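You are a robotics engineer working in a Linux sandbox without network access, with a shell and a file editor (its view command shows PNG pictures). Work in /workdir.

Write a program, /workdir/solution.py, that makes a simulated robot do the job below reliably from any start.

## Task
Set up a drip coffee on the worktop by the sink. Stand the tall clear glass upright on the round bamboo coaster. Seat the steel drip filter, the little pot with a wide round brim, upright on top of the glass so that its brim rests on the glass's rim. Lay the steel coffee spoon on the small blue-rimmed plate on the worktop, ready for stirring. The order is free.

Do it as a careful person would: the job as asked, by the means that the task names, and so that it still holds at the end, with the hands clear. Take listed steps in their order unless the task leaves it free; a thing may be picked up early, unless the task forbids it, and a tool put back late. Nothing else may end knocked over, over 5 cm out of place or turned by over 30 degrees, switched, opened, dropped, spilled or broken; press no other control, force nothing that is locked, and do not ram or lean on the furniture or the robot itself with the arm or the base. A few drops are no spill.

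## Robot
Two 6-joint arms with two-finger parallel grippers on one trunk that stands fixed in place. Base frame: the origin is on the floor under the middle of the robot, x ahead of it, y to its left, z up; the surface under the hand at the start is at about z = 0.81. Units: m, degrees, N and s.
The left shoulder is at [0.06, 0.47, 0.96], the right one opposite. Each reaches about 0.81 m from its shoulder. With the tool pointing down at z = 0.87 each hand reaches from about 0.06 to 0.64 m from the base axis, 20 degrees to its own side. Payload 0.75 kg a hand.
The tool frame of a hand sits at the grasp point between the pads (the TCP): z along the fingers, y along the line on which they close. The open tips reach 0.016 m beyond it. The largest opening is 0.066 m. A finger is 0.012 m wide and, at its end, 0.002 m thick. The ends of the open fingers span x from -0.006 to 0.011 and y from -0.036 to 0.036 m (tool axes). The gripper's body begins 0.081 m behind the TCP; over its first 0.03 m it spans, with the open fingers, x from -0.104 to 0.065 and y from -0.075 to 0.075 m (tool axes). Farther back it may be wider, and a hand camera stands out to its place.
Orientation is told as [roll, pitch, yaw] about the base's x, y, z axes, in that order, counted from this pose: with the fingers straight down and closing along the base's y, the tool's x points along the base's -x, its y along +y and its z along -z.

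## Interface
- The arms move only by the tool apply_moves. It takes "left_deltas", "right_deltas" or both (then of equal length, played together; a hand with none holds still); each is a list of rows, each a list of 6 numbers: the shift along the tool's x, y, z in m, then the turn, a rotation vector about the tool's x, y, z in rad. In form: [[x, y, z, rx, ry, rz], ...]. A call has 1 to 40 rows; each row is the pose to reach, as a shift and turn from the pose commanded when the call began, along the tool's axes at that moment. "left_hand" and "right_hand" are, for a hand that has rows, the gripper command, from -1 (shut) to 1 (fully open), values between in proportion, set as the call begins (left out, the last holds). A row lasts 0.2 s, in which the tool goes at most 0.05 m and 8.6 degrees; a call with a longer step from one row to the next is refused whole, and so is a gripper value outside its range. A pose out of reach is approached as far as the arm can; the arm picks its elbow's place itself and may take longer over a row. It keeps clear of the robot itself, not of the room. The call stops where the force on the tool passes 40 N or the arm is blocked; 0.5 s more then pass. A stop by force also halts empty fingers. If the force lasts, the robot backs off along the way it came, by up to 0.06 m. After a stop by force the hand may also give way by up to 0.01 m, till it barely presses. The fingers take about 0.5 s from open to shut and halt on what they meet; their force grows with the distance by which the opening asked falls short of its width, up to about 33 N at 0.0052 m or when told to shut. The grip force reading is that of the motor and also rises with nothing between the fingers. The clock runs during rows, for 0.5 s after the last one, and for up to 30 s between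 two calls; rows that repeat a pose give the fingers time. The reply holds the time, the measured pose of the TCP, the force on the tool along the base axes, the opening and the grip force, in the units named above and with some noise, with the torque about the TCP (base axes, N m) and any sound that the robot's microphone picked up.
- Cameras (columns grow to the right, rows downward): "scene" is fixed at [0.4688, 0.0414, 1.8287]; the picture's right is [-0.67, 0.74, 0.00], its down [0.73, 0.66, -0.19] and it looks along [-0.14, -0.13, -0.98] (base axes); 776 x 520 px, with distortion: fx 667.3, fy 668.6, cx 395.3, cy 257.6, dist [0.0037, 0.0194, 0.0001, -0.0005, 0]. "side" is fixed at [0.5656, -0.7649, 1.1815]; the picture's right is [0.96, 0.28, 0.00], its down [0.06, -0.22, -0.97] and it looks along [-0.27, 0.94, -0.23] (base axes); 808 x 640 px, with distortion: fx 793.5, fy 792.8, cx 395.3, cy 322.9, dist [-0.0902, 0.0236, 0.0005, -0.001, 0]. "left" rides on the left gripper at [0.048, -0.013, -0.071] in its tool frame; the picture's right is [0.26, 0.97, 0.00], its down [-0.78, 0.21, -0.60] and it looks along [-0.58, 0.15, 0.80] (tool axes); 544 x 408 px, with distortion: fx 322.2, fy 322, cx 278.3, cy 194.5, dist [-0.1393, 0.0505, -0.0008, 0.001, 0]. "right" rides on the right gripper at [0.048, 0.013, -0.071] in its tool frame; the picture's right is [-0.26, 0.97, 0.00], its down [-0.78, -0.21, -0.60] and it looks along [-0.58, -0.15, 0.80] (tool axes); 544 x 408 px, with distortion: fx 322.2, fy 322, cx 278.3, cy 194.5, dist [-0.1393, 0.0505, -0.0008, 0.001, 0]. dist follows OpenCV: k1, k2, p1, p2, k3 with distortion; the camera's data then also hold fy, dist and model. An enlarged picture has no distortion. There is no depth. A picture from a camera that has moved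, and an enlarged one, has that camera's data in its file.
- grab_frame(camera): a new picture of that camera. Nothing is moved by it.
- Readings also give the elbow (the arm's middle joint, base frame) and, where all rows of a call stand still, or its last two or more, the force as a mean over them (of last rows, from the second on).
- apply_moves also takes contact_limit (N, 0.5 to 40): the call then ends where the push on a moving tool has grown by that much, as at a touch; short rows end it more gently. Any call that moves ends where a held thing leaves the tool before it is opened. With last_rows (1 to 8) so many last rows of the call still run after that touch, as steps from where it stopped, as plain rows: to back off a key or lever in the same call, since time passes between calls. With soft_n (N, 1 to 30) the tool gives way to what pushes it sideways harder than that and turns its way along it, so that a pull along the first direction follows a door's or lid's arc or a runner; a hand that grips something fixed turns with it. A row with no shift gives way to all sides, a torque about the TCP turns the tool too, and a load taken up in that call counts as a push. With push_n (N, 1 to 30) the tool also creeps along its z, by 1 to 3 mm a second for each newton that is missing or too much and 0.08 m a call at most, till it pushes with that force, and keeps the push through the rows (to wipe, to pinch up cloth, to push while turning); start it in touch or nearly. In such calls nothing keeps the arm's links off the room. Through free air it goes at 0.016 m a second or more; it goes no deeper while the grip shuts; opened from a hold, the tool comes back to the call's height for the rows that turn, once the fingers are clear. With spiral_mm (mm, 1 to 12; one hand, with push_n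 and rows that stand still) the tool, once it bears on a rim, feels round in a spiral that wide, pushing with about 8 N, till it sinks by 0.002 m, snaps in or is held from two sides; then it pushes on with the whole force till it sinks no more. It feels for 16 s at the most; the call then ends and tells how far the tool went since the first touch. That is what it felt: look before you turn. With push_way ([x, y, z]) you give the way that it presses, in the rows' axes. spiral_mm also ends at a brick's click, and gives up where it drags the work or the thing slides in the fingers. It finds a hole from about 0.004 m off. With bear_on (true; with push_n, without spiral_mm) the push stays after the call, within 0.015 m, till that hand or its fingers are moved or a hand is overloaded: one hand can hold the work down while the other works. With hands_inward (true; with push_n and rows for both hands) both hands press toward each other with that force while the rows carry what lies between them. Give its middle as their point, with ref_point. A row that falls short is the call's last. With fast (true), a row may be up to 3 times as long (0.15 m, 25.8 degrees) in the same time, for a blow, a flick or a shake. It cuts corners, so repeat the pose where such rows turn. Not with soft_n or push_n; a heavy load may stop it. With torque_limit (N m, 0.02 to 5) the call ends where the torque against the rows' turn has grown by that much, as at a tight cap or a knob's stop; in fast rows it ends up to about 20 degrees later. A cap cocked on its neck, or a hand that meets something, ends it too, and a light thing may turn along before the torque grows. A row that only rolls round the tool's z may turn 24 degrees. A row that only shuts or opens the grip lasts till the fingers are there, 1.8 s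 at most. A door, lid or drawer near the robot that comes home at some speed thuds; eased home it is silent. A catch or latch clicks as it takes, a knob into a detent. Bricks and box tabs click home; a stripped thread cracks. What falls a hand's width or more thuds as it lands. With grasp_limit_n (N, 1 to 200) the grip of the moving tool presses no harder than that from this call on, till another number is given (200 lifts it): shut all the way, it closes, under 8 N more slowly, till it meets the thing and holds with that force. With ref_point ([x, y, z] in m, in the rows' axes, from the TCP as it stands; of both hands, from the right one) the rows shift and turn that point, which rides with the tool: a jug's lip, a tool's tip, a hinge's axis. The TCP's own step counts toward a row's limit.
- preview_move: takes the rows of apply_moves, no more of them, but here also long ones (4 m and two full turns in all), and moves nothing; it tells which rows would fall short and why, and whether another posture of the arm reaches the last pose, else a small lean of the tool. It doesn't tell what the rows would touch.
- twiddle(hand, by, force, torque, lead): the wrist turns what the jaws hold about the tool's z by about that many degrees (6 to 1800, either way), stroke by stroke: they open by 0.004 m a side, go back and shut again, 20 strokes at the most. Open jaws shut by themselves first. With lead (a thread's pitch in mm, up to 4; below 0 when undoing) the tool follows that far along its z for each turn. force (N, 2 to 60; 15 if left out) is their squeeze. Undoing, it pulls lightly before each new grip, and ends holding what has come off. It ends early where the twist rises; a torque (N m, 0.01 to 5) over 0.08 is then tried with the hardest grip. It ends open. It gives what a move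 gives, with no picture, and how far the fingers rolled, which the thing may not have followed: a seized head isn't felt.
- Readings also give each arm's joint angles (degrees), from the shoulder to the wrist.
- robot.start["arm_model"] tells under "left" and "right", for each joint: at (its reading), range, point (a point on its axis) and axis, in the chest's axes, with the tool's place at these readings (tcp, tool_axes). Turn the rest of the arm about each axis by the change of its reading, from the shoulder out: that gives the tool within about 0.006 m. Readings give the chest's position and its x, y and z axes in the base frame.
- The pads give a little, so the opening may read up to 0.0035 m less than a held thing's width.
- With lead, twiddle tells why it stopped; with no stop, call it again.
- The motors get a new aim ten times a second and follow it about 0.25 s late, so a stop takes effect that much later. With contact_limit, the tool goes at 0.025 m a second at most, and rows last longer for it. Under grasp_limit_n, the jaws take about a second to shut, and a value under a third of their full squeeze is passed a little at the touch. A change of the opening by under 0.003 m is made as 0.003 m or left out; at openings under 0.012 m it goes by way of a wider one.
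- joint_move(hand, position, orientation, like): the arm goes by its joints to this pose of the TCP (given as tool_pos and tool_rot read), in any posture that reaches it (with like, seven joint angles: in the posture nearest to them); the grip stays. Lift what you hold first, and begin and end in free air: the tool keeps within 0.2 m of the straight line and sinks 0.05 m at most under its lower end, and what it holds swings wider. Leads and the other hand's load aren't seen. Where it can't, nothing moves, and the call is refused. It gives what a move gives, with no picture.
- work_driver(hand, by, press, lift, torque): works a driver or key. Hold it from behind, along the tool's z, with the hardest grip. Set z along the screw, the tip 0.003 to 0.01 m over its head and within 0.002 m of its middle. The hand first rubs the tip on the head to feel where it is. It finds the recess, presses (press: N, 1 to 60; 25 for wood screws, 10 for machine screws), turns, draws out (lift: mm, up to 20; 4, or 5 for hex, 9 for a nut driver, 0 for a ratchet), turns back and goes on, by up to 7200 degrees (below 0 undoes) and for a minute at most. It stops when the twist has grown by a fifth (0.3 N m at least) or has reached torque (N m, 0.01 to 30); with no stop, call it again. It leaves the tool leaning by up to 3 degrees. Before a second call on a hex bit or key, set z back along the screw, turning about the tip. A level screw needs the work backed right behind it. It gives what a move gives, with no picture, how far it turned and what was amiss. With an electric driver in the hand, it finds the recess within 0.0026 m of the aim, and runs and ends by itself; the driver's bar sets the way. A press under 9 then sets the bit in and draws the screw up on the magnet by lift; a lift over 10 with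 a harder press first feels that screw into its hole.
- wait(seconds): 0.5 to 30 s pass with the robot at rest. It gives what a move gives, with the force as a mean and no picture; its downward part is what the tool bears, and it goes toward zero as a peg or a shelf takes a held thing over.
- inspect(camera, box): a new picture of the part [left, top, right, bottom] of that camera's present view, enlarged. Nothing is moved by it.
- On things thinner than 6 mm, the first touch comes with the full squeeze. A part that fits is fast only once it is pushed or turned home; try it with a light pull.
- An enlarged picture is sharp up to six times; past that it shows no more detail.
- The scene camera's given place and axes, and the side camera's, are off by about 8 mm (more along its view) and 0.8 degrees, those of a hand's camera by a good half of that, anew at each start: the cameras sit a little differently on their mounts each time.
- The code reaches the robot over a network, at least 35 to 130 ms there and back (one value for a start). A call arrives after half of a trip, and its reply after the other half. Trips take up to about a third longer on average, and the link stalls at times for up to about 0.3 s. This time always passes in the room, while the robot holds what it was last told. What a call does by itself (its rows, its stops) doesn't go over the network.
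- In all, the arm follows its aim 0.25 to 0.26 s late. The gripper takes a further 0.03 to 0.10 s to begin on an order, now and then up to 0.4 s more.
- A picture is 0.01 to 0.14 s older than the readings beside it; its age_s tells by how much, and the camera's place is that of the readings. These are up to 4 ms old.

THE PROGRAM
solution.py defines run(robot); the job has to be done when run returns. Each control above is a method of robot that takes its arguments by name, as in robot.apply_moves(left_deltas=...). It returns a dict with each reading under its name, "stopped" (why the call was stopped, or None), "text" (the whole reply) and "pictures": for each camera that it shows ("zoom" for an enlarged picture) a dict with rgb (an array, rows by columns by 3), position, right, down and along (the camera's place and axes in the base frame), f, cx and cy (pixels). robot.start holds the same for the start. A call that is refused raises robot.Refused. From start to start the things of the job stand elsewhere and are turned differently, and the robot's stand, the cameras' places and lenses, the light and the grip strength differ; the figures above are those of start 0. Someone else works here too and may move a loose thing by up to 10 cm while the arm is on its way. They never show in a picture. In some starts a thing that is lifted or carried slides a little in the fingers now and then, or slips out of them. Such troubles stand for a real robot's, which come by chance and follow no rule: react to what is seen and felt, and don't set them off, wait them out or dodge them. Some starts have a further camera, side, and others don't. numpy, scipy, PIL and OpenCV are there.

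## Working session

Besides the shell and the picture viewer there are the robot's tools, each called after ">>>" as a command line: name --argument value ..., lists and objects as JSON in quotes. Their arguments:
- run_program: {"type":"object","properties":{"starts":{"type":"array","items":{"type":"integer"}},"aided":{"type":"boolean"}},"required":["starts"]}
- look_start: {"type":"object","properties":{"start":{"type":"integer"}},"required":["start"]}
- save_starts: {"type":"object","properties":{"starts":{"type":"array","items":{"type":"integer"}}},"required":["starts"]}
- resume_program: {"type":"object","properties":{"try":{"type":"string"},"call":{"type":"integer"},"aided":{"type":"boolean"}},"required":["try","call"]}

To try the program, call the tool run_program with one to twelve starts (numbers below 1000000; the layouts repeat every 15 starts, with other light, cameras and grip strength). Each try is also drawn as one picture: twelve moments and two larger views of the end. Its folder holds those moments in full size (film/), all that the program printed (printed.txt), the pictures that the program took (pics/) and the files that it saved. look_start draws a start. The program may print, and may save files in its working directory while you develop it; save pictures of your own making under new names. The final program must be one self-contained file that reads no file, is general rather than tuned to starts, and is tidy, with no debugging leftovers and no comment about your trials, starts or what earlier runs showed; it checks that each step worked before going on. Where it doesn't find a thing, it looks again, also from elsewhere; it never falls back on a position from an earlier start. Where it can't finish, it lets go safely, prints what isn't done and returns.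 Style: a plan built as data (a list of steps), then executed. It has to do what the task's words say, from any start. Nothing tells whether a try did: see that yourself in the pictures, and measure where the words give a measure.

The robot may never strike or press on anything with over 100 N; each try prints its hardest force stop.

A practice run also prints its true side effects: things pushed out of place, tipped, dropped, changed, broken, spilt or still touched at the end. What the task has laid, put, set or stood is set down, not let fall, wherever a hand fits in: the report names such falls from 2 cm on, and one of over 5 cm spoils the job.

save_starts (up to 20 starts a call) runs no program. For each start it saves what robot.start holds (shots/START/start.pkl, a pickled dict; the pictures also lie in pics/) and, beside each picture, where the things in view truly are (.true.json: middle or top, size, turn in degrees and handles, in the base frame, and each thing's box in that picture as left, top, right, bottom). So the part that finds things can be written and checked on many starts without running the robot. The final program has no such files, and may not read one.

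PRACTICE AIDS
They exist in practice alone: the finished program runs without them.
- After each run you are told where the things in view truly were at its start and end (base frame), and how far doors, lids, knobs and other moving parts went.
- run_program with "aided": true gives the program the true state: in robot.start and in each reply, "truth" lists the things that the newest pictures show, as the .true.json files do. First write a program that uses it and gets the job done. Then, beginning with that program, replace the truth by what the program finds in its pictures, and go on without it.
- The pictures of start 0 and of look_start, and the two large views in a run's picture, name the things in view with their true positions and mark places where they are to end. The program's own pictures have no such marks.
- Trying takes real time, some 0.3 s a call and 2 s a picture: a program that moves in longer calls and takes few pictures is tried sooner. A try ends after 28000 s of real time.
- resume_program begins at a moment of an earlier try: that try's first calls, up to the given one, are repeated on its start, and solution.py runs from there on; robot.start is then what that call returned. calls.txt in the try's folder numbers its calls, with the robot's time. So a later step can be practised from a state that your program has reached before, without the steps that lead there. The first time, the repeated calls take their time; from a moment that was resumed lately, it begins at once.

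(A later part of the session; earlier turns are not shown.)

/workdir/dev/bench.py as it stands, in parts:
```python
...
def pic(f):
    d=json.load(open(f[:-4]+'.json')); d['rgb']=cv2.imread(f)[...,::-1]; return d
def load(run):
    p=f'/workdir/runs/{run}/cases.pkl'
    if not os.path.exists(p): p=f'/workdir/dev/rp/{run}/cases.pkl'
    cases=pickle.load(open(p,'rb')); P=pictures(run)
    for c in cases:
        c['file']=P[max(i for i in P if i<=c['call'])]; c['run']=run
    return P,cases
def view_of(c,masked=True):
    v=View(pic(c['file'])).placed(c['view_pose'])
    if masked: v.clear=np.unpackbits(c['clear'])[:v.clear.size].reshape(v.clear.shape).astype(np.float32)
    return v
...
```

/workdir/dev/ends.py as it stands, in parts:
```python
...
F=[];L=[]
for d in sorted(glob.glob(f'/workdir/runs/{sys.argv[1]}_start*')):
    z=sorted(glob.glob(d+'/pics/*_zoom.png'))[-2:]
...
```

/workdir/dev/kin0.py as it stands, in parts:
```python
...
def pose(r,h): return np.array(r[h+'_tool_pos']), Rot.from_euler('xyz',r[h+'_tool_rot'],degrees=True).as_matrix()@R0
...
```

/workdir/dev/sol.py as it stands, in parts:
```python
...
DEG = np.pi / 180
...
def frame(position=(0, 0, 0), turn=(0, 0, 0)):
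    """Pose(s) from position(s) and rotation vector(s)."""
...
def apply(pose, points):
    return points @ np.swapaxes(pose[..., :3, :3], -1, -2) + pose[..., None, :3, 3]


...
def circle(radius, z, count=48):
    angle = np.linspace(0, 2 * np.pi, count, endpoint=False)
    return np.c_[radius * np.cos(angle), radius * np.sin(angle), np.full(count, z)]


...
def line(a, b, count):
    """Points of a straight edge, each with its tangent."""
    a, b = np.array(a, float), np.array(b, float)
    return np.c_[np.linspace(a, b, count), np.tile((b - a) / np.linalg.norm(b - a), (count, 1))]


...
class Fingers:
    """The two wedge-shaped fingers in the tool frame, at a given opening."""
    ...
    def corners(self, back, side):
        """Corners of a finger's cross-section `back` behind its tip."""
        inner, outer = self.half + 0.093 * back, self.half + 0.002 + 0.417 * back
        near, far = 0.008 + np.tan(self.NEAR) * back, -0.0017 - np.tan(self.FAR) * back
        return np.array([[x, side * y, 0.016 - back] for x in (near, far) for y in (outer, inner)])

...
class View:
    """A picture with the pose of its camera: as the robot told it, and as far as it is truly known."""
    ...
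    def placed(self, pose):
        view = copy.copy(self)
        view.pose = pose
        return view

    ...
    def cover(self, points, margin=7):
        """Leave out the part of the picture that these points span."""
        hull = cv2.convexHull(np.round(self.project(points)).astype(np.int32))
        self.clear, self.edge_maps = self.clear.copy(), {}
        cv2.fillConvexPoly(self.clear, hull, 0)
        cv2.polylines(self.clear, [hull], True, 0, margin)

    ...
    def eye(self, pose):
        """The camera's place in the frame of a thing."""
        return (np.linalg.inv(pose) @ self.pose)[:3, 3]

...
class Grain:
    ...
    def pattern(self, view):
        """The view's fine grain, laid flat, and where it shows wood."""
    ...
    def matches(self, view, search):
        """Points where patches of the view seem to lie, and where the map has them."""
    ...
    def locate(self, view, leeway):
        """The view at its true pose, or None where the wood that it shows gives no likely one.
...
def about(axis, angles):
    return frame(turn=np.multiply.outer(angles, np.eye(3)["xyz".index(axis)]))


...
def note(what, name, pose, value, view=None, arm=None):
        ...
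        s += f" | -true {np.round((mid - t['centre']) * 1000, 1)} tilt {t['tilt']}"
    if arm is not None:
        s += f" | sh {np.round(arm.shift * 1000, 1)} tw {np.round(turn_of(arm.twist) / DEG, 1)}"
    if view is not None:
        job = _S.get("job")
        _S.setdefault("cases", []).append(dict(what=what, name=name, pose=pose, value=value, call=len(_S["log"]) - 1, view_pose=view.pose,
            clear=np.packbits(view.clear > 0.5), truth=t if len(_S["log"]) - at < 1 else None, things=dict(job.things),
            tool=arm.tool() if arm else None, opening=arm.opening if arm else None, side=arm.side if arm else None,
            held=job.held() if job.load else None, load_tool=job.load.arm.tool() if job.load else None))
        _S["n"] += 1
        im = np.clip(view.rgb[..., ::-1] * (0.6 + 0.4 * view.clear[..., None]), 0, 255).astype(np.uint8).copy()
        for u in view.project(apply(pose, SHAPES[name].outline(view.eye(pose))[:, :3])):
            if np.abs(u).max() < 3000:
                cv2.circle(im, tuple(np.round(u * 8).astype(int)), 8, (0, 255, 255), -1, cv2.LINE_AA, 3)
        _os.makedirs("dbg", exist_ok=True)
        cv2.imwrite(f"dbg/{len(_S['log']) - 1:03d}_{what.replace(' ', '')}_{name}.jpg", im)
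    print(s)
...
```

>>> run_program --starts '[6076,2353]' --aided true

```text
start 6076: the program ran to its end; ended at 442 s after 202 calls; force stops 1, the hardest at 40 N; side effects: none; picture: runs/018_start6076/film.png
truly, at the start (base frame, m): tall glass middle [0.59, -0.158, 0.868], turned -54.0 degrees; bamboo coaster middle [0.31, -0.094, 0.813], turned -38.0 degrees; drip coffee filter middle [0.337, 0.073, 0.843], turned -130.0 degrees; coffee spoon middle [0.478, 0.217, 0.815], turned -2.0 degrees; small plate middle [0.531, 0.08, 0.821], turned 48.0 degrees; muddy lime middle [0.42, -0.151, 0.829], turned -90.0 degrees; sink tap spout middle [0.692, -0.862, 1.154], turned to 0.0 degrees (shut 0.0, open 60.0); muddy lime middle [0.37, -0.211, 0.828], turned -90.0 degrees
truly, at the end (base frame, m): tall glass middle [0.575, -0.137, 0.868], turned -44.0 degrees; bamboo coaster middle [0.311, -0.094, 0.813], turned -37.0 degrees; drip coffee filter middle [0.337, 0.073, 0.843], turned -130.0 degrees; coffee spoon middle [0.478, 0.217, 0.815], turned -2.0 degrees; small plate middle [0.531, 0.08, 0.821], turned 48.0 degrees; dish brush middle [0.4, 0.5, 0.83], turned -90.0 degrees; bag of lemons middle [0.744, -0.598, 1.236], turned -90.0 degrees; muddy lime middle [0.37, -0.211, 0.828], turned -90.0 degrees
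truly, parts that move: sink tap spout turns from 0 (shut) to 60 (open) degrees: 0 at the start, 0 to 0 on the way, 0 at the end; soap pump slides from 0 (shut) to 14 (open) mm: -0 at the start, -0 to -0 on the way, -0 at the end
..........................................................................................................................................................................................................................................................................................................................................................................................................................................................................................................................................................................................................................................................................................................................................................................................................................................................................................................................................................................................................................................................................................................................................................................................................................................................................................................................................................................................................................................................................................................................................................................................................................................................................................................................................................................................................................................................................................................................................................................................................................................................................................................................................................................................................................................................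.........................................................................................................................................................................................................................................................................................................................................

start 2353: the program ran to its end; ended at 210 s after 117 calls; force stops 0; side effects: none; picture: runs/018_start2353/film.png
truly, at the start (base frame, m): tall glass middle [0.578, -0.036, 0.868], turned -42.0 degrees; bamboo coaster middle [0.35, 0.061, 0.813], turned 118.0 degrees; drip coffee filter middle [0.3, 0.202, 0.843], turned 30.0 degrees; coffee spoon middle [0.41, 0.318, 0.815], turned 168.0 degrees; small plate middle [0.556, 0.18, 0.821], turned -97.0 degrees; dish brush middle [0.4, 0.5, 0.83], turned -90.0 degrees; bag of lemons middle [0.744, -0.598, 1.236], turned -90.0 degrees; sink tap spout middle [0.692, -0.862, 1.154], turned to 0.0 degrees (shut 0.0, open 60.0); opened fish sauce bottle cap middle [0.72, 0.31, 1.004], turned -90.0 degrees; soap pump middle [0.756, -0.51, 0.965], slid to -0.0 (shut 0.0, open 0.014); small plate middle [0.46, -0.68, 0.639], turned -90.0 degrees; rice bowl middle [0.44, -0.522, 0.656], turned -90.0 degrees; muddy lime middle [0.42, -0.044, 0.829], turned -90.0 degrees; bag of chayote middle [0.745, -0.42, 1.234], turned -90.0 degrees; rice bowl middle [0.765, -0.632, 0.842], turned -90.0 degrees
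truly, at the end (base frame, m): tall glass middle [0.352, 0.06, 0.874], turned -46.0 degrees; bamboo coaster middle [0.35, 0.061, 0.813], turned 118.0 degrees; drip coffee filter middle [0.351, 0.063, 0.96], turned 5.0 degrees; coffee spoon middle [0.555, 0.175, 0.835], turned 169.0 degrees; small plate middle [0.556, 0.18, 0.821], turned -97.0 degrees; dish brush middle [0.4, 0.5, 0.83], turned -90.0 degrees; wiping cloth middle [0.49, 0.801, 0.816], its own corners [[0.371, 0.836, 0.813], [0.372, 0.832, 0.82], [0.589, 0.868, 0.819], [0.588, 0.872, 0.813]], 53% lying open
truly, parts that move: sink tap spout turns from 0 (shut) to 60 (open) degrees: 0 at the start, 0 to 0 on the way, 0 at the end; soap pump slides from 0 (shut) to 14 (open) mm: -0 at the start, -0 to -0 on the way, -0 at the end; tomato ketchup bottle flip lid turns from 0 (shut) to 150 (open) degrees: -0 at the start, -0 to -0 on the way, -0 at the end; top window-side drawer slides from 0 (shut) to 360 (open) mm: -0 at the start, -0 to -0 on the way, -0 at the end
.................................................................................................................................................................................................................................................................................................................................................................................................................................................................................................................................................................................................................................................................................................................................................................................................................................................................................................................................................................................................................................................................................................................................................................................................................................................................................................................................................................................................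..................................................................................................................................................................................................................................................................................................................................................................................................................................................................................................................................................................................................................................................................................................................................................................................................................................................................................................................................................................................................................................................................................................................................................................................................
```

```bash
cd /workdir; grep -v "search\|found" runs/018_start6076/printed.txt | cut -c1-215 | head -50; python3 dev/summ.py 018 | cut -c1-200 | tail -12
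```

```text
[ 11  10.8s] grasp right glass   [ 605.8 -142.5  867.5] lean [0. 0.] v=[50.    60.    35.251  0.035  0.075  0.219] | -true [15.8 15.5 -0.5] tilt 0
[ 14  28.5s] confirm     coaster [328.9 -77.6 813. ] lean [0. 0.] v=0.786 | -true [18.9 16.4  0. ] tilt 0 | sh [19.6 15.8 -1.6] tw [ 0.6 -0.7  0.7]
[ 16  35.1s] overhead    glass   [ 605.8 -142.5  867.5] lean [0. 0.] v=0 | -true [15.8 15.5 -0.5] tilt 0 | sh [21.  34.8 11.9] tw [-2.9 -6.3  8.9]
[ 18  37.8s] pick sees   glass   [ 603.2 -137.2  867.5] lean [0. 0.] v=0.0264 | -true [13.2 20.8 -0.5] tilt 0 | sh [21.  34.8 11.9] tw [-2.9 -6.3  8.9]
Setback: the glass is not where it was seen
[ 26  50.9s] grasp right glass   [ 605.8 -142.5  867.5] lean [0. 0.] v=[70.    60.    25.376  0.034  0.075  0.224] | -true [15.8 15.5 -0.5] tilt 0
[ 29  65.0s] confirm     coaster [329.1 -77.6 813. ] lean [0. 0.] v=0.7934 | -true [19.1 16.4  0. ] tilt 0 | sh [20.3 15.6 -1.8] tw [ 0.6 -0.7  0.6]
[ 31  71.9s] overhead    glass   [ 605.8 -142.5  867.5] lean [0. 0.] v=0 | -true [15.8 15.5 -0.5] tilt 0 | sh [18.5 34.7  7.3] tw [-3.5 -5.   9.5]
[ 33  74.5s] pick sees   glass   [ 605.  -134.2  867.5] lean [0. 0.] v=0.1018 | -true [15.  23.8 -0.5] tilt 0 | sh [18.5 34.7  7.3] tw [-3.5 -5.   9.5]
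Setback: the glass is not where it was seen
[ 41  87.8s] grasp left  spoon   [498.5 235.5 815. ] lean [-0. -0.] v=[ -2.105 -30.     20.      0.      0.18    0.066] | -true [20.5 18.5  0. ] tilt 0
[ 44 103.0s] confirm     plate   [552.5  90.6 821.5] lean [0. 0.] v=0.0486 | -true [21.5 10.6  0.5] tilt 0 | sh [19.8 30.7  4.9] tw [-4.9 -5.4 10.4]
Setback: the plate is not where it was seen
[ 51 111.2s] grasp left  spoon   [498.5 235.5 815. ] lean [0. 0.] v=[ -2.109 -30.     20.      0.      0.18    0.066] | -true [20.5 18.5  0. ] tilt 0
[ 54 126.3s] confirm     plate   [553.   89.9 821.5] lean [0. 0.] v=0.047 | -true [22.   9.9  0.5] tilt 0 | sh [17.4 30.2  4.7] tw [-4.9 -4.9 11.1]
Setback: the plate is not where it was seen
[ 61 134.5s] grasp right glass   [ 605.8 -142.5  867.5] lean [0. 0.] v=[90.    60.    25.376  0.034  0.07   0.223] | -true [15.8 15.5 -0.5] tilt 0
[ 64 149.5s] confirm     coaster [329.2 -77.5 813. ] lean [0. 0.] v=0.787 | -true [19.2 16.5  0. ] tilt 0 | sh [20.2 15.7 -1.8] tw [ 0.5 -0.7  0.6]
[ 66 157.2s] overhead    glass   [ 605.8 -142.5  867.5] lean [0. 0.] v=0 | -true [15.8 15.5 -0.5] tilt 0 | sh [ 8.9 30.5  3.6] tw [-5.4 -4.  13.3]
[ 68 160.1s] pick sees   glass   [ 608.8 -143.1  867.5] lean [0. 0.] v=0.0256 | -true [18.8 14.9 -0.5] tilt 0 | sh [ 4.7 27.3  0.5] tw [-6.3 -3.9 16. ]
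Setback: the glass is not where it was seen
[ 76 175.2s] grasp right glass   [ 605.8 -142.5  867.5] lean [0. 0.] v=[30.    70.    30.305  0.035  0.059  0.245] | -true [15.8 15.5 -0.5] tilt 0
[ 79 189.6s] confirm     coaster [329.2 -77.8 813. ] lean [0. 0.] v=0.7919 | -true [19.2 16.2  0. ] tilt 0 | sh [20.1 15.3 -1.8] tw [ 0.6 -0.7  0.6]
[ 81 196.5s] overhead    glass   [ 605.8 -142.5  867.5] lean [0. 0.] v=0 | -true [15.8 15.5 -0.5] tilt 0 | sh [ 4.7 27.3  0.5] tw [-6.3 -3.9 16. ]
[ 83 198.6s] pick sees   glass   [ 606.3 -133.8  867.5] lean [0. 0.] v=0.2732 | -true [16.3 24.2 -0.5] tilt 0 | sh [ 4.7 27.3  0.5] tw [-6.3 -3.9 16. ]
[ 85 201.0s] pick sees   glass   [ 610.  -130.4  867.5] lean [0. 0.] v=0.2571 | -true [20.  27.6 -0.5] tilt 0 | sh [ 4.7 27.3  0.5] tw [-6.3 -3.9 16. ]
[ 86 204.6s] at grasp    glass   [ 611.5 -130.8  866.4] lean [-0.2  0.2] v=0.0019 | -true [21.5 27.2 -1.6] tilt 0
[ 87 206.4s] shut        glass   [ 613.2 -132.1  867.5] lean [-0.7  0.3] v=0.0061 | -true [19.2 23.9 -0.5] tilt 1
[ 89 208.1s] held        glass   [ 614.9 -128.9  871.8] lean [-1.5  2.8] v=[ 0.3557  0.0054 -0.0031 -2.7576 -0.6976  0.    ] | -true [26.9 22.1 -1.2] tilt 5 | sh [ 4.7 27.3  0.5] tw [-6.3 -3.9 16. ]
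[ 90 208.1s] confirm     coaster [329.3 -77.8 813. ] lean [0. 0.] v=0.785 | -true [19.3 16.2  0. ] tilt 0 | sh [20.1 15.3 -1.8] tw [ 0.6 -0.7  0.6]
[ 90 208.1s] route       glass   [502.8 -44.8 885.5] lean [0. 0.] v=[0.018 0.018 0.018 0.018 0.018 0.018 0.018 0.018 0.033 0.033 0.033] | -true [-85.2 106.2   8.5] tilt 5
[ 92 213.0s] held        glass   [548.7 -61.2 882.2] lean [-0.4  1.1] v=[ 0.3074  0.0054 -0.0003 -1.1667 -0.1366 -0.    ] | -true [26.7 25.8 -3.8] tilt 9 | sh [ 4.7 27.3  0.5] tw [-6.3 -3.9 16. ]
[ 94 217.3s] held        glass   [450.8 -41.5 884.6] lean [0.5 0.4] v=[ 0.293   0.0054 -0.001   0.1897  0.4563 -0.    ] | -true [24.8 31.5 -6.4] tilt 10 | sh [ 4.7 27.3  0.5] tw [-6.3 -3.9 16. ]
[ 96 222.2s] held        glass   [330.5 -74.2 902.4] lean [-1.3 -2. ] v=[ 0.2824  0.0054  0.0009 -0.5684 -2.1208 -0.    ] | -true [22.5 37.8 -5.6] tilt 10 | sh [ 4.7 27.3  0.5] tw [-6.3 -3.9 16. ]
[ 97 222.2s] confirm     coaster [329.1 -77.8 813. ] lean [0. 0.] v=0.7546 | -true [19.1 16.2  0. ] tilt 0 | sh [20.1 15.3 -1.8] tw [ 0.6 -0.7  0.6]
[102 228.5s] watch held  glass   [328.4 -81.7 912.8] lean [4.2 1.2] v=0.2609 | -true [21.4 31.3 17.8] tilt 10
[103 228.5s] held        glass   [327.8 -76.9 913.6] lean [3.8 1.7] v=[0.1735 0.0054 0.0249 2.9005 3.2767 0.0232] | -true [20.8 36.1 18.6] tilt 10 | sh [ 4.7 27.3  0.5] tw [-6.3 -3.9 16. ]
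   !! call 107 apply_moves ['stops so far: 1, the hardest at 40 N', 'stopped in row 2 (right hand): the force on the tool passed its limit at 40 N (the readings are from after the stop); the commanded pose is now th
Setback: the right arm stopped in row 2 (right hand): the force on the tool passed its limit at 40 N (the readings are from after the stop); the commanded pose is now the measured one
[108 237.0s] held        glass   [333.9 -65.8 866.6] lean [-4.1  1.9] v=[ 0.2698  0.0058 -0.0276 -4.9079  2.5785  0.    ] | -true [ 24.9  41.2 -10.4] tilt 8 | sh [ 4.7 27.3  0.5] tw [-6.3 -3.9 16. ]
[108 237.0s] route       glass   [504.  -39.  885.5] lean [0. 0.] v=[0.033 0.033 0.033 0.018 0.018 0.018 0.018 0.018 0.018 0.018 0.018] | -true [195.   68.    8.5] tilt 8
[110 242.5s] held        glass   [454.8 -36.9 892.6] lean [ 1. -4.] v=[ 0.2721  0.0054  0.0021  3.2116 -2.3583 -0.    ] | -true [25.8 36.1 -7.4] tilt 13 | sh [ 4.7 27.3  0.5] tw [-6.3 -3.9 16. ]
[112 246.8s] held        glass   [542.1 -61.6 887.9] lean [0.1 1.2] v=[ 0.3109  0.0054  0.002  -0.9765  0.6779  0.    ] | -true [27.1 26.4 -3.1] tilt 9 | sh [ 4.7 27.3  0.5] tw [-6.3 -3.9 16. ]
[114 251.1s] held        glass   [ 607.4 -130.8  886.7] lean [ 0.9 -0.8] v=[ 0.3639  0.0054  0.0002  0.9633  0.2563 -0.    ] | -true [25.4 22.2 -2.3] tilt 10 | sh [ 4.7 27.3  0.5] tw [-6.3 -3.9 16. ]
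[115 255.0s] down        glass   [ 603.7 -122.9  868.4] lean [-0.3 -0.5] v=0.001 | -true [25.7 23.1 -2.6] tilt 9
PLACED down gl [267 -52  58] t9
[121 271.9s] still       glass   [327.9 -74.7 873.5] lean [0. 0.] v=0.0021 | -true [-247.1   62.3    5.5] tilt 0
PLACED still gl [264 -43  55] t0
[126 271.9s] grasp left  spoon   [498.5 235.5 815. ] lean [-0. -0.] v=[ -2.112 -30.     20.      0.      0.18    0.066] | -true [20.5 18.5  0. ] tilt 0
[129 286.1s] confirm     plate   [554.1  99.2 821.5] lean [0. 0.] v=0.0147 | -true [23.1 19.2  0.5] tilt 0 | sh [-2.3 12.8 -0.1] tw [-4.3 -0.9 15. ]
     Setback: the plate is not where it was seen
     [155 338.0s] pick sees glass [ 593.7 -119.7 867.5] lean [0. 0.] v=0.0296 | -true [18.7 17.3 -0.5] tilt 0 
     Setback: the glass is not where it was seen
     [171 376.9s] pick sees glass [ 590.8 -124.2 867.5] lean [0. 0.] v=0.0544 | -true [15.8 12.8 -0.5] tilt 0 
     Setback: the glass is not where it was seen
     [183 405.7s] confirm plate [548.9 94.1 821.5] lean [0. 0.] v=0.0645 | -true [17.9 14.1 0.5] tilt 0 
     Setback: the plate is not where it was seen
     [194 426.7s] confirm plate [550.9 99.5 821.5] lean [0. 0.] v=0.0781 | -true [19.9 19.5 0.5] tilt 0 
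     Setback: the plate is not where it was seen
     slides ['gl@103:25', 'gl@108:-28']
     gl [264 -43  55] t0
conf-co 0.71(2353) 0.75(6076) | pick-gl 0.03(6076) 0.37(2353) | held-gl 0.17(6076) 0.43(2353) | watc-gl 0.26(6076) 0.37(2353) | stil-gl 0.0(6076) 0.42(2353) | conf-pl 0.01(6076) 0.83(2353) | pick-sp 0
```

View /workdir/runs/017_start2353/film.png

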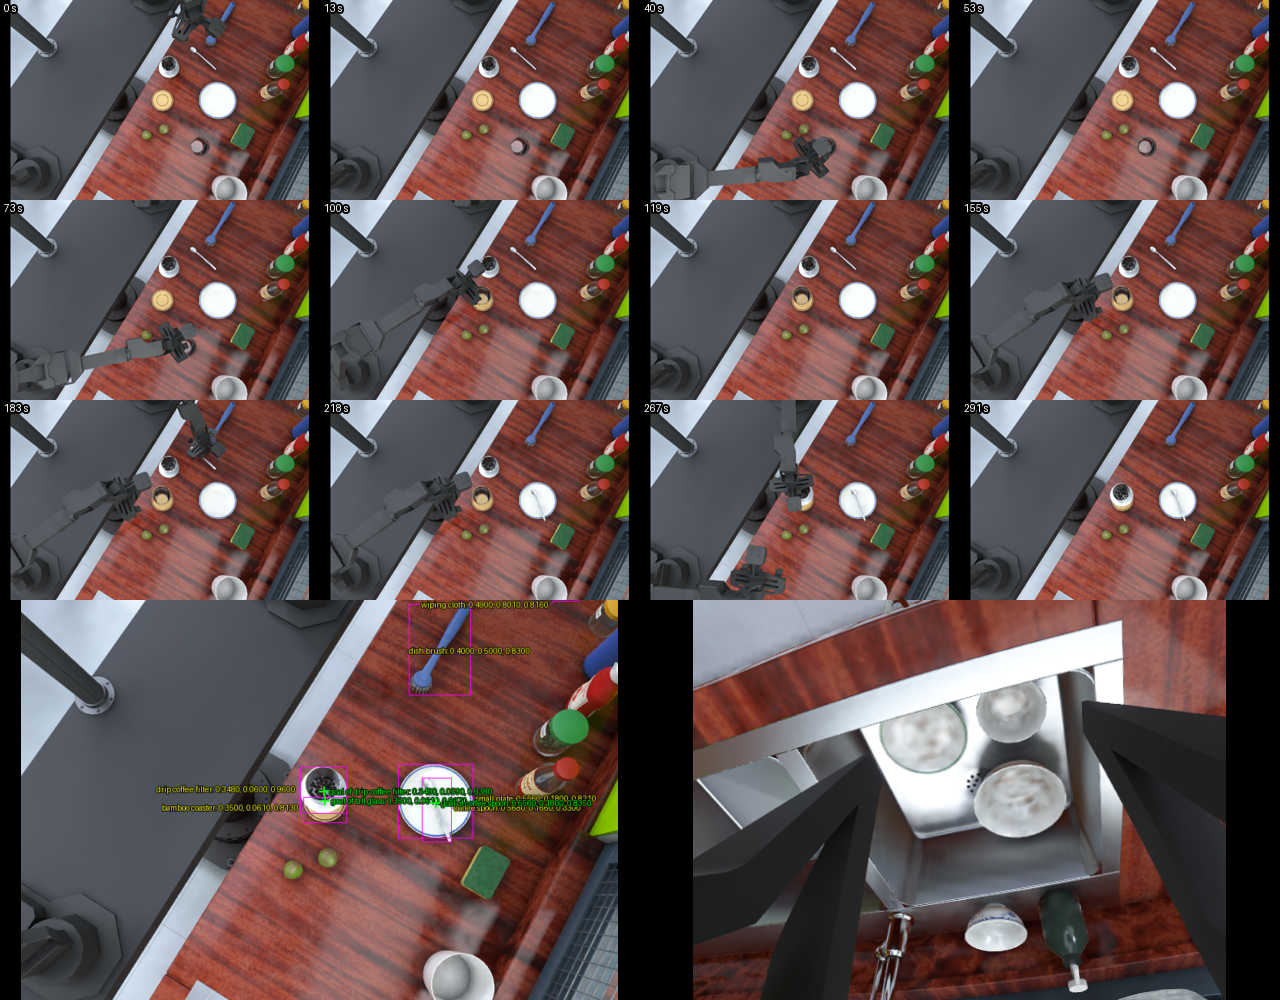

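```bash
cd /workdir/dev; cat b_loc2.py | head -30; cat > b_q.py <<'E'
from bench import *
import time
def setup(run):
    P,cases=load(run)
    sc=[f for i,f in sorted(P.items()) if f.endswith('scene.png')]
    c0=[c for c in cases if c['what']=='found']
    return P,cases,sc
def quality(g,v):
    p,w=g.pattern(v); m=(w>0)&(g.map!=0)
    a,b=p[m],g.map[m]
    return float((a*b).sum()/np.sqrt((a*a).sum()*(b*b).sum()+1e-9)), int(m.sum())
E
python3 - <<'E'
import pickle
C=pickle.load(open('/workdir/runs/015_start60/cases.pkl','rb'))
import collections
print(collections.Counter((c['what'],c['side']) for c in C))
E
```

```text
from bench import *
import re
def setup(run,upto):
    P,cases=load(run)
    c=[c for c in cases if c['what']=='still'][0]
    z=View(pic(c['file'])); corr=c['view_pose']@np.linalg.inv(z.told)
    g=Grain()
    for k in sorted(P):
        if k<upto and P[k].endswith('scene.png'):
            v=View(pic(P[k])); v=v.placed(corr@v.told)
            nxt=[c for c in cases if c['call']>k and c['what']=='confirm']
            g.learn(v if not g.map.any() else v.without(nxt[0]['things']))
    return P,cases,g
if __name__=='__main__':
    P,cases,g=setup('013_start37',90)
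    for l in open('/workdir/runs/013_start37/printed.txt'):
        if 'sh [' in l and 60<int(l[1:4])<92: print(l[:40],l[l.index('| sh'):].strip())
    v=View(pic(P[90]))
    for sh in ([-14,14,1],[-12,20,3],[0,0,0]):
        w=v.placed(frame(np.array(sh)/1000)@v.told)
        pairs=g.matches(w,45); print(len(pairs)); d=(pairs[:,1]-pairs[:,0])*1000
        r=g.locate(w,np.repeat([0.016,4*DEG],3))
        print(None if r is None else ((r.pose[:3,3]-v.told[:3,3])*1000,turn_of(r.pose@np.linalg.inv(v.told))/DEG, len(g.matches(r,6))))
    print(np.c_[pairs[:,0,:2]*1000,d[:,:2]][:70])
Counter({('held', 'right'): 10, ('watch held', None): 6, ('confirm', 'left'): 5, ('still', None): 5, ('held', 'left'): 5, ('pick sees', 'right'): 4, ('confirm', 'right'): 3, ('pick sees', 'left'): 2})
```

```bash
cd /workdir/dev; cat > b_q.py <<'E'
from bench import *
from b_loc2 import setup
import time,sol
def quality(g,v):
    p,w=g.pattern(v); m=(w>0)&(g.map!=0)
    a,b=p[m],g.map[m]
    return float((a*b).sum()/np.sqrt((a*a).sum()*(b*b).sum()+1e-9)), int(m.sum())
def sight_cases(run):
    P,cases,g=setup(run,25)
    seen=set()
    for c in cases:
        if c['side'] and c['what'] in('pick sees','held','confirm'):
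            f=c['file']; v=view_of(c,c['what']=='pick sees')
            if c['what']=='confirm':
                k=max(i for i in P if i<=c['call'] and P[i].endswith(c['side']+'.png'))
                if k in seen: continue
                seen.add(k)
                w=View(pic(P[k])); v=w.placed(v.pose@np.linalg.inv(v.told)@w.told)
                if c['load_tool'] is not None: continue
            if c['what']!='pick sees':
                for side in (-1,1):
                    v.cover(apply(c['tool'],np.vstack([Fingers(c['opening']).corners(b,side) for b in np.linspace(0,0.07,8)])))
            yield c,v,g
if __name__=='__main__':
    R=[]; rng=np.random.default_rng(0)
    for d in sorted(glob.glob(f'/workdir/runs/{sys.argv[1]}_start*')):
        run=os.path.basename(d)
        for c,v,g in sight_cases(run):
            q,n=quality(g,v)
            R.append((run,c['call'],c['what'],c['name'],0,q,n,0))
            if rng.random()<0.5:
                e=rng.normal(0,1,6)*np.repeat([0.03,0.09],3)
                w=g.locate(v.placed(v.pose@frame(e[:3],e[3:])),np.repeat([0.03,0.1],3))
                if w is not None:
                    err=np.linalg.norm(w.pose[:3,3]-v.pose[:3,3])
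                    R.append((run,c['call'],c['what'],c['name'],1,*quality(g,w),err))
    pickle.dump(R,open(f'/tmp/q{sys.argv[1]}.pkl','wb'))
E
export OMP_NUM_THREADS=1; (time python3 b_q.py 014) & python3 b_q.py 015; wait
python3 - <<'E'
import pickle,numpy as np
import cv2
R=pickle.load(open('/tmp/q014.pkl','rb'))+pickle.load(open('/tmp/q015.pkl','rb'))
im=np.full((700,1000,3),255,np.uint8)
for x in (1e3,3e3,1e4,3e4,1e5): 
    X=int((np.log10(x)-2.5)*330); cv2.line(im,(X,0),(X,700),(220,220,220)); cv2.putText(im,str(int(x)),(X,690),0,0.5,(0,0,0))
for q in np.arange(0,0.9,0.1):
    Y=int(650-q*750); cv2.line(im,(0,Y),(1000,Y),(220,220,220)); cv2.putText(im,'%.1f'%q,(0,Y),0,0.5,(0,0,0))
for r in R:
    col=(0,150,0) if r[4]==0 else (0,0,255) if r[7]>0.008 else (255,120,0)
    cv2.circle(im,(int((np.log10(r[6]+1)-2.5)*330),int(650-r[5]*750)),3,col,-1)
cv2.imwrite('/workdir/v/a.png',im)
for r in sorted([r for r in R if r[4]==0],key=lambda r:r[5])[:15]: print(r)
E
```

```text
('015_start57', 14, 'confirm', 'coaster', 0, 0.005474450532346964, 173700, 0)
('015_start57', 109, 'held', 'filter', 0, 0.13075093924999237, 37945, 0)
('015_start60', 98, 'held', 'filter', 0, 0.14125971496105194, 12738, 0)
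('015_start60', 36, 'held', 'glass', 0, 0.17407020926475525, 31140, 0)
('015_start57', 112, 'held', 'filter', 0, 0.17933957278728485, 36328, 0)
('015_start57', 114, 'held', 'filter', 0, 0.18798711895942688, 43742, 0)
('015_start60', 33, 'held', 'glass', 0, 0.1901107132434845, 31011, 0)
('015_start57', 44, 'held', 'glass', 0, 0.2016788274049759, 101985, 0)
('014_start56', 36, 'held', 'glass', 0, 0.2115098088979721, 41774, 0)
('015_start68', 36, 'held', 'glass', 0, 0.2145829051733017, 28862, 0)
('015_start57', 47, 'held', 'glass', 0, 0.21849395334720612, 52984, 0)
('015_start57', 68, 'pick sees', 'spoon', 0, 0.21874453127384186, 103082, 0)
('015_start68', 33, 'held', 'glass', 0, 0.2243773490190506, 29670, 0)
('014_start56', 33, 'held', 'glass', 0, 0.2247917354106903, 42782, 0)
('015_start68', 29, 'held', 'glass', 0, 0.22691313922405243, 30245, 0)
real	3m6.162s
user	2m45.126s
sys	0m16.981s
```

View /workdir/v/a.png

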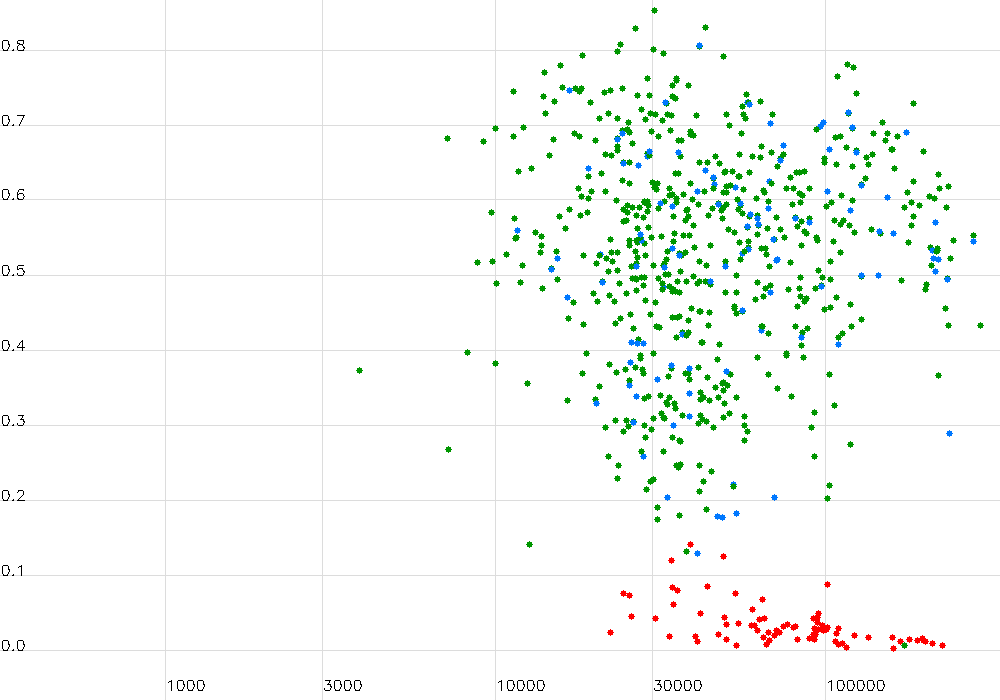

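```bash
cd /workdir/dev; cat > b_q2.py <<'E'
from b_q import *
def lock(self, view, expected, leeway, first=45):
        step = np.zeros(6)
        for search, tolerance in ((first, 0.008), (6, 0.004)):
            pairs = self.matches(view, search)
            if len(pairs) < 15:
                return None
            seen, mapped = apply(np.linalg.inv(view.pose), pairs[:, 0]), pairs[:, 1].copy()
            rays = seen[:, :2] / seen[:, 2:]
            found, rv, tv, agreeing = cv2.solvePnPRansac(mapped, rays, np.eye(3), None, iterationsCount=1500,
                                                       reprojectionError=tolerance, flags=cv2.SOLVEPNP_AP3P)
            if not found or len(agreeing) < 12:
                return None
            rays, mapped = rays[agreeing[:, 0]], mapped[agreeing[:, 0]]
            def misfit(step):
                local = apply(np.linalg.inv(expected @ frame(step[:3], step[3:])), mapped)
                misses = (local[:, :2] / local[:, 2:] - rays).ravel()
                return np.r_[misses / (1 + (misses / 0.002) ** 2) ** 0.25, 0.005 * step / leeway]
            step = least_squares(misfit, step, x_scale=0.01).x
            view = view.placed(expected @ frame(step[:3], step[3:]))
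        return view
lee=np.repeat([0.0185,4.5*DEG],3)
def multi(g,v,guesses):
    for k,(pose,first) in enumerate(guesses):
        w=lock(g,v.placed(pose),v.pose,lee,first)
        if w is not None and quality(g,w)[0]>0.12: return w,k+1
    return None,k+1
V={'one':lambda p:[(p,45)],
   'wide':lambda p:[(p,45),(p,110)],
   'tilt':lambda p:[(p,45)]+[(p@frame(turn=t),45) for t in 0.11*np.array([[1,0,0],[-1,0,0],[0,1,0],[0,-1,0],[0,0,1],[0,0,-1]])],
   'tilt70':lambda p:[(p,45)]+[(p@frame(turn=t),70) for t in 0.11*np.array([[1,0,0],[-1,0,0],[0,1,0],[0,-1,0],[0,0,1],[0,0,-1]])],
   'cube':lambda p:[(p,45)]+[(p@frame(turn=t),55) for t in itertools.product((-0.08,0.08),repeat=3)],
   }
if __name__=='__main__':
    R=[]; rng=np.random.default_rng(int(sys.argv[1]))
    for d in sorted(glob.glob(f'/workdir/runs/{sys.argv[1]}_start*')):
        run=os.path.basename(d)
        for c,v,g in sight_cases(run):
            if c['what']=='held' or quality(g,v)[0]<0.1: continue
            e=rng.normal(0,1,6)*np.repeat([0.018,0.065],3)
            w=v.placed(v.pose@frame(e[:3],e[3:])); row={}
            for k,f in V.items():
                if k!='one' and row['one'][0]<0.01: row[k]=row['one']; continue
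                t=time.time(); r,n=multi(g,w,f(w.pose))
                row[k]=(9 if r is None else np.linalg.norm(r.pose[:3,3]-v.pose[:3,3]),n,time.time()-t)
            R.append((run,c['call'],c['what'],c['name'],row))
    pickle.dump(R,open(f'/tmp/q2{sys.argv[1]}.pkl','wb'))
E
export OMP_NUM_THREADS=1; timeout 570 python3 b_q2.py 014 & timeout 570 python3 b_q2.py 015; wait
cat > /tmp/s.py <<'E'
import pickle,numpy as np
R=pickle.load(open('/tmp/q2014.pkl','rb'))+pickle.load(open('/tmp/q2015.pkl','rb'))
for what in('confirm','pick sees'):
  for k in R[0][4]:
    a=np.array([r[4][k] for r in R if r[2]==what])
    print(what,k,len(a),'ok',(a[:,0]<0.005).sum(),'rough',((a[:,0]>=0.005)&(a[:,0]<0.015)).sum(),'wrong',((a[:,0]>=0.015)&(a[:,0]<9)).sum(),'none',(a[:,0]==9).sum(),'time mean/max',a[:,2].mean().round(2),a[:,2].max().round(2))
E
python3 /tmp/s.py
```

```text
Traceback (most recent call last):
  File "/tmp/s.py", line 2, in <module>
    R=pickle.load(open('/tmp/q2014.pkl','rb'))+pickle.load(open('/tmp/q2015.pkl','rb'))
                  ~~~~^^^^^^^^^^^^^^^^^^^^^^^
FileNotFoundError: [Errno 2] No such file or directory: '/tmp/q2014.pkl'
```

```bash
cd /workdir/dev; cat > /tmp/t.py <<'E'
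import sys; sys.path.insert(0,'/workdir/dev')
from b_q2 import *
for c,v,g in sight_cases('015_start60'):
    if c['what']=='held': continue
    t=time.time(); g.pattern(v); t1=time.time(); a=g.matches(v,45); t2=time.time(); g.matches(v,110); t3=time.time(); g.matches(v,6); t4=time.time(); lock(g,v,v.pose,lee); t5=time.time(); lock(g,v.placed(v.pose@about('x',0.3)),v.pose,lee); t6=time.time()
    print(c['what'],len(a),np.diff([t,t1,t2,t3,t4,t5,t6])*1000)
E
OMP_NUM_THREADS=1 python3 /tmp/t.py
```

```text
confirm 577 [244.5 367.8 726.  492.7 932.3 455.3]
pick sees 341 [230.4 363.3 536.1 394.9 697.5 440.4]
pick sees 308 [266.1 253.6 496.8 383.2 725.  475.3]
confirm 1098 [ 241.9  357.9 1181.8  602.1 1208.2  556.9]
pick sees 227 [267.5 309.1 475.1 312.9 628.4 432.1]
pick sees 149 [224.5 320.3 380.7 292.3 570.7 429.3]
confirm 710 [221.6 396.  845.7 508.8 927.8 930. ]
pick sees 502 [228.3 378.  677.2 425.1 822.3 458.2]
pick sees 438 [223.  315.9 641.  424.5 789.9 391.6]
```

```bash
cd /workdir/dev; export OMP_NUM_THREADS=1; python3 b_q2.py 014 & python3 b_q2.py 015; wait; python3 /tmp/s.py
```

```text
Still running in the background as job /tmp/bash_jobs.1000/829f5ff4a57b (pid 7312).
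```

```bash
cat /tmp/bash_jobs.1000/829f5ff4a57b/stdout
```

```text
confirm one 75 ok 47 rough 0 wrong 0 none 28 time mean/max 1.34 1.77
confirm wide 75 ok 69 rough 1 wrong 0 none 5 time mean/max 2.0 4.06
confirm tilt 75 ok 71 rough 0 wrong 0 none 4 time mean/max 2.68 11.25
confirm tilt70 75 ok 74 rough 0 wrong 0 none 1 time mean/max 2.24 10.43
confirm cube 75 ok 75 rough 0 wrong 0 none 0 time mean/max 3.71 15.59
pick sees one 150 ok 106 rough 1 wrong 0 none 43 time mean/max 0.93 1.48
pick sees wide 150 ok 119 rough 3 wrong 0 none 28 time mean/max 1.2 2.95
pick sees tilt 150 ok 141 rough 1 wrong 0 none 8 time mean/max 1.59 8.91
pick sees tilt70 150 ok 142 rough 1 wrong 0 none 7 time mean/max 1.51 9.07
pick sees cube 150 ok 142 rough 3 wrong 0 none 5 time mean/max 1.87 11.33
```

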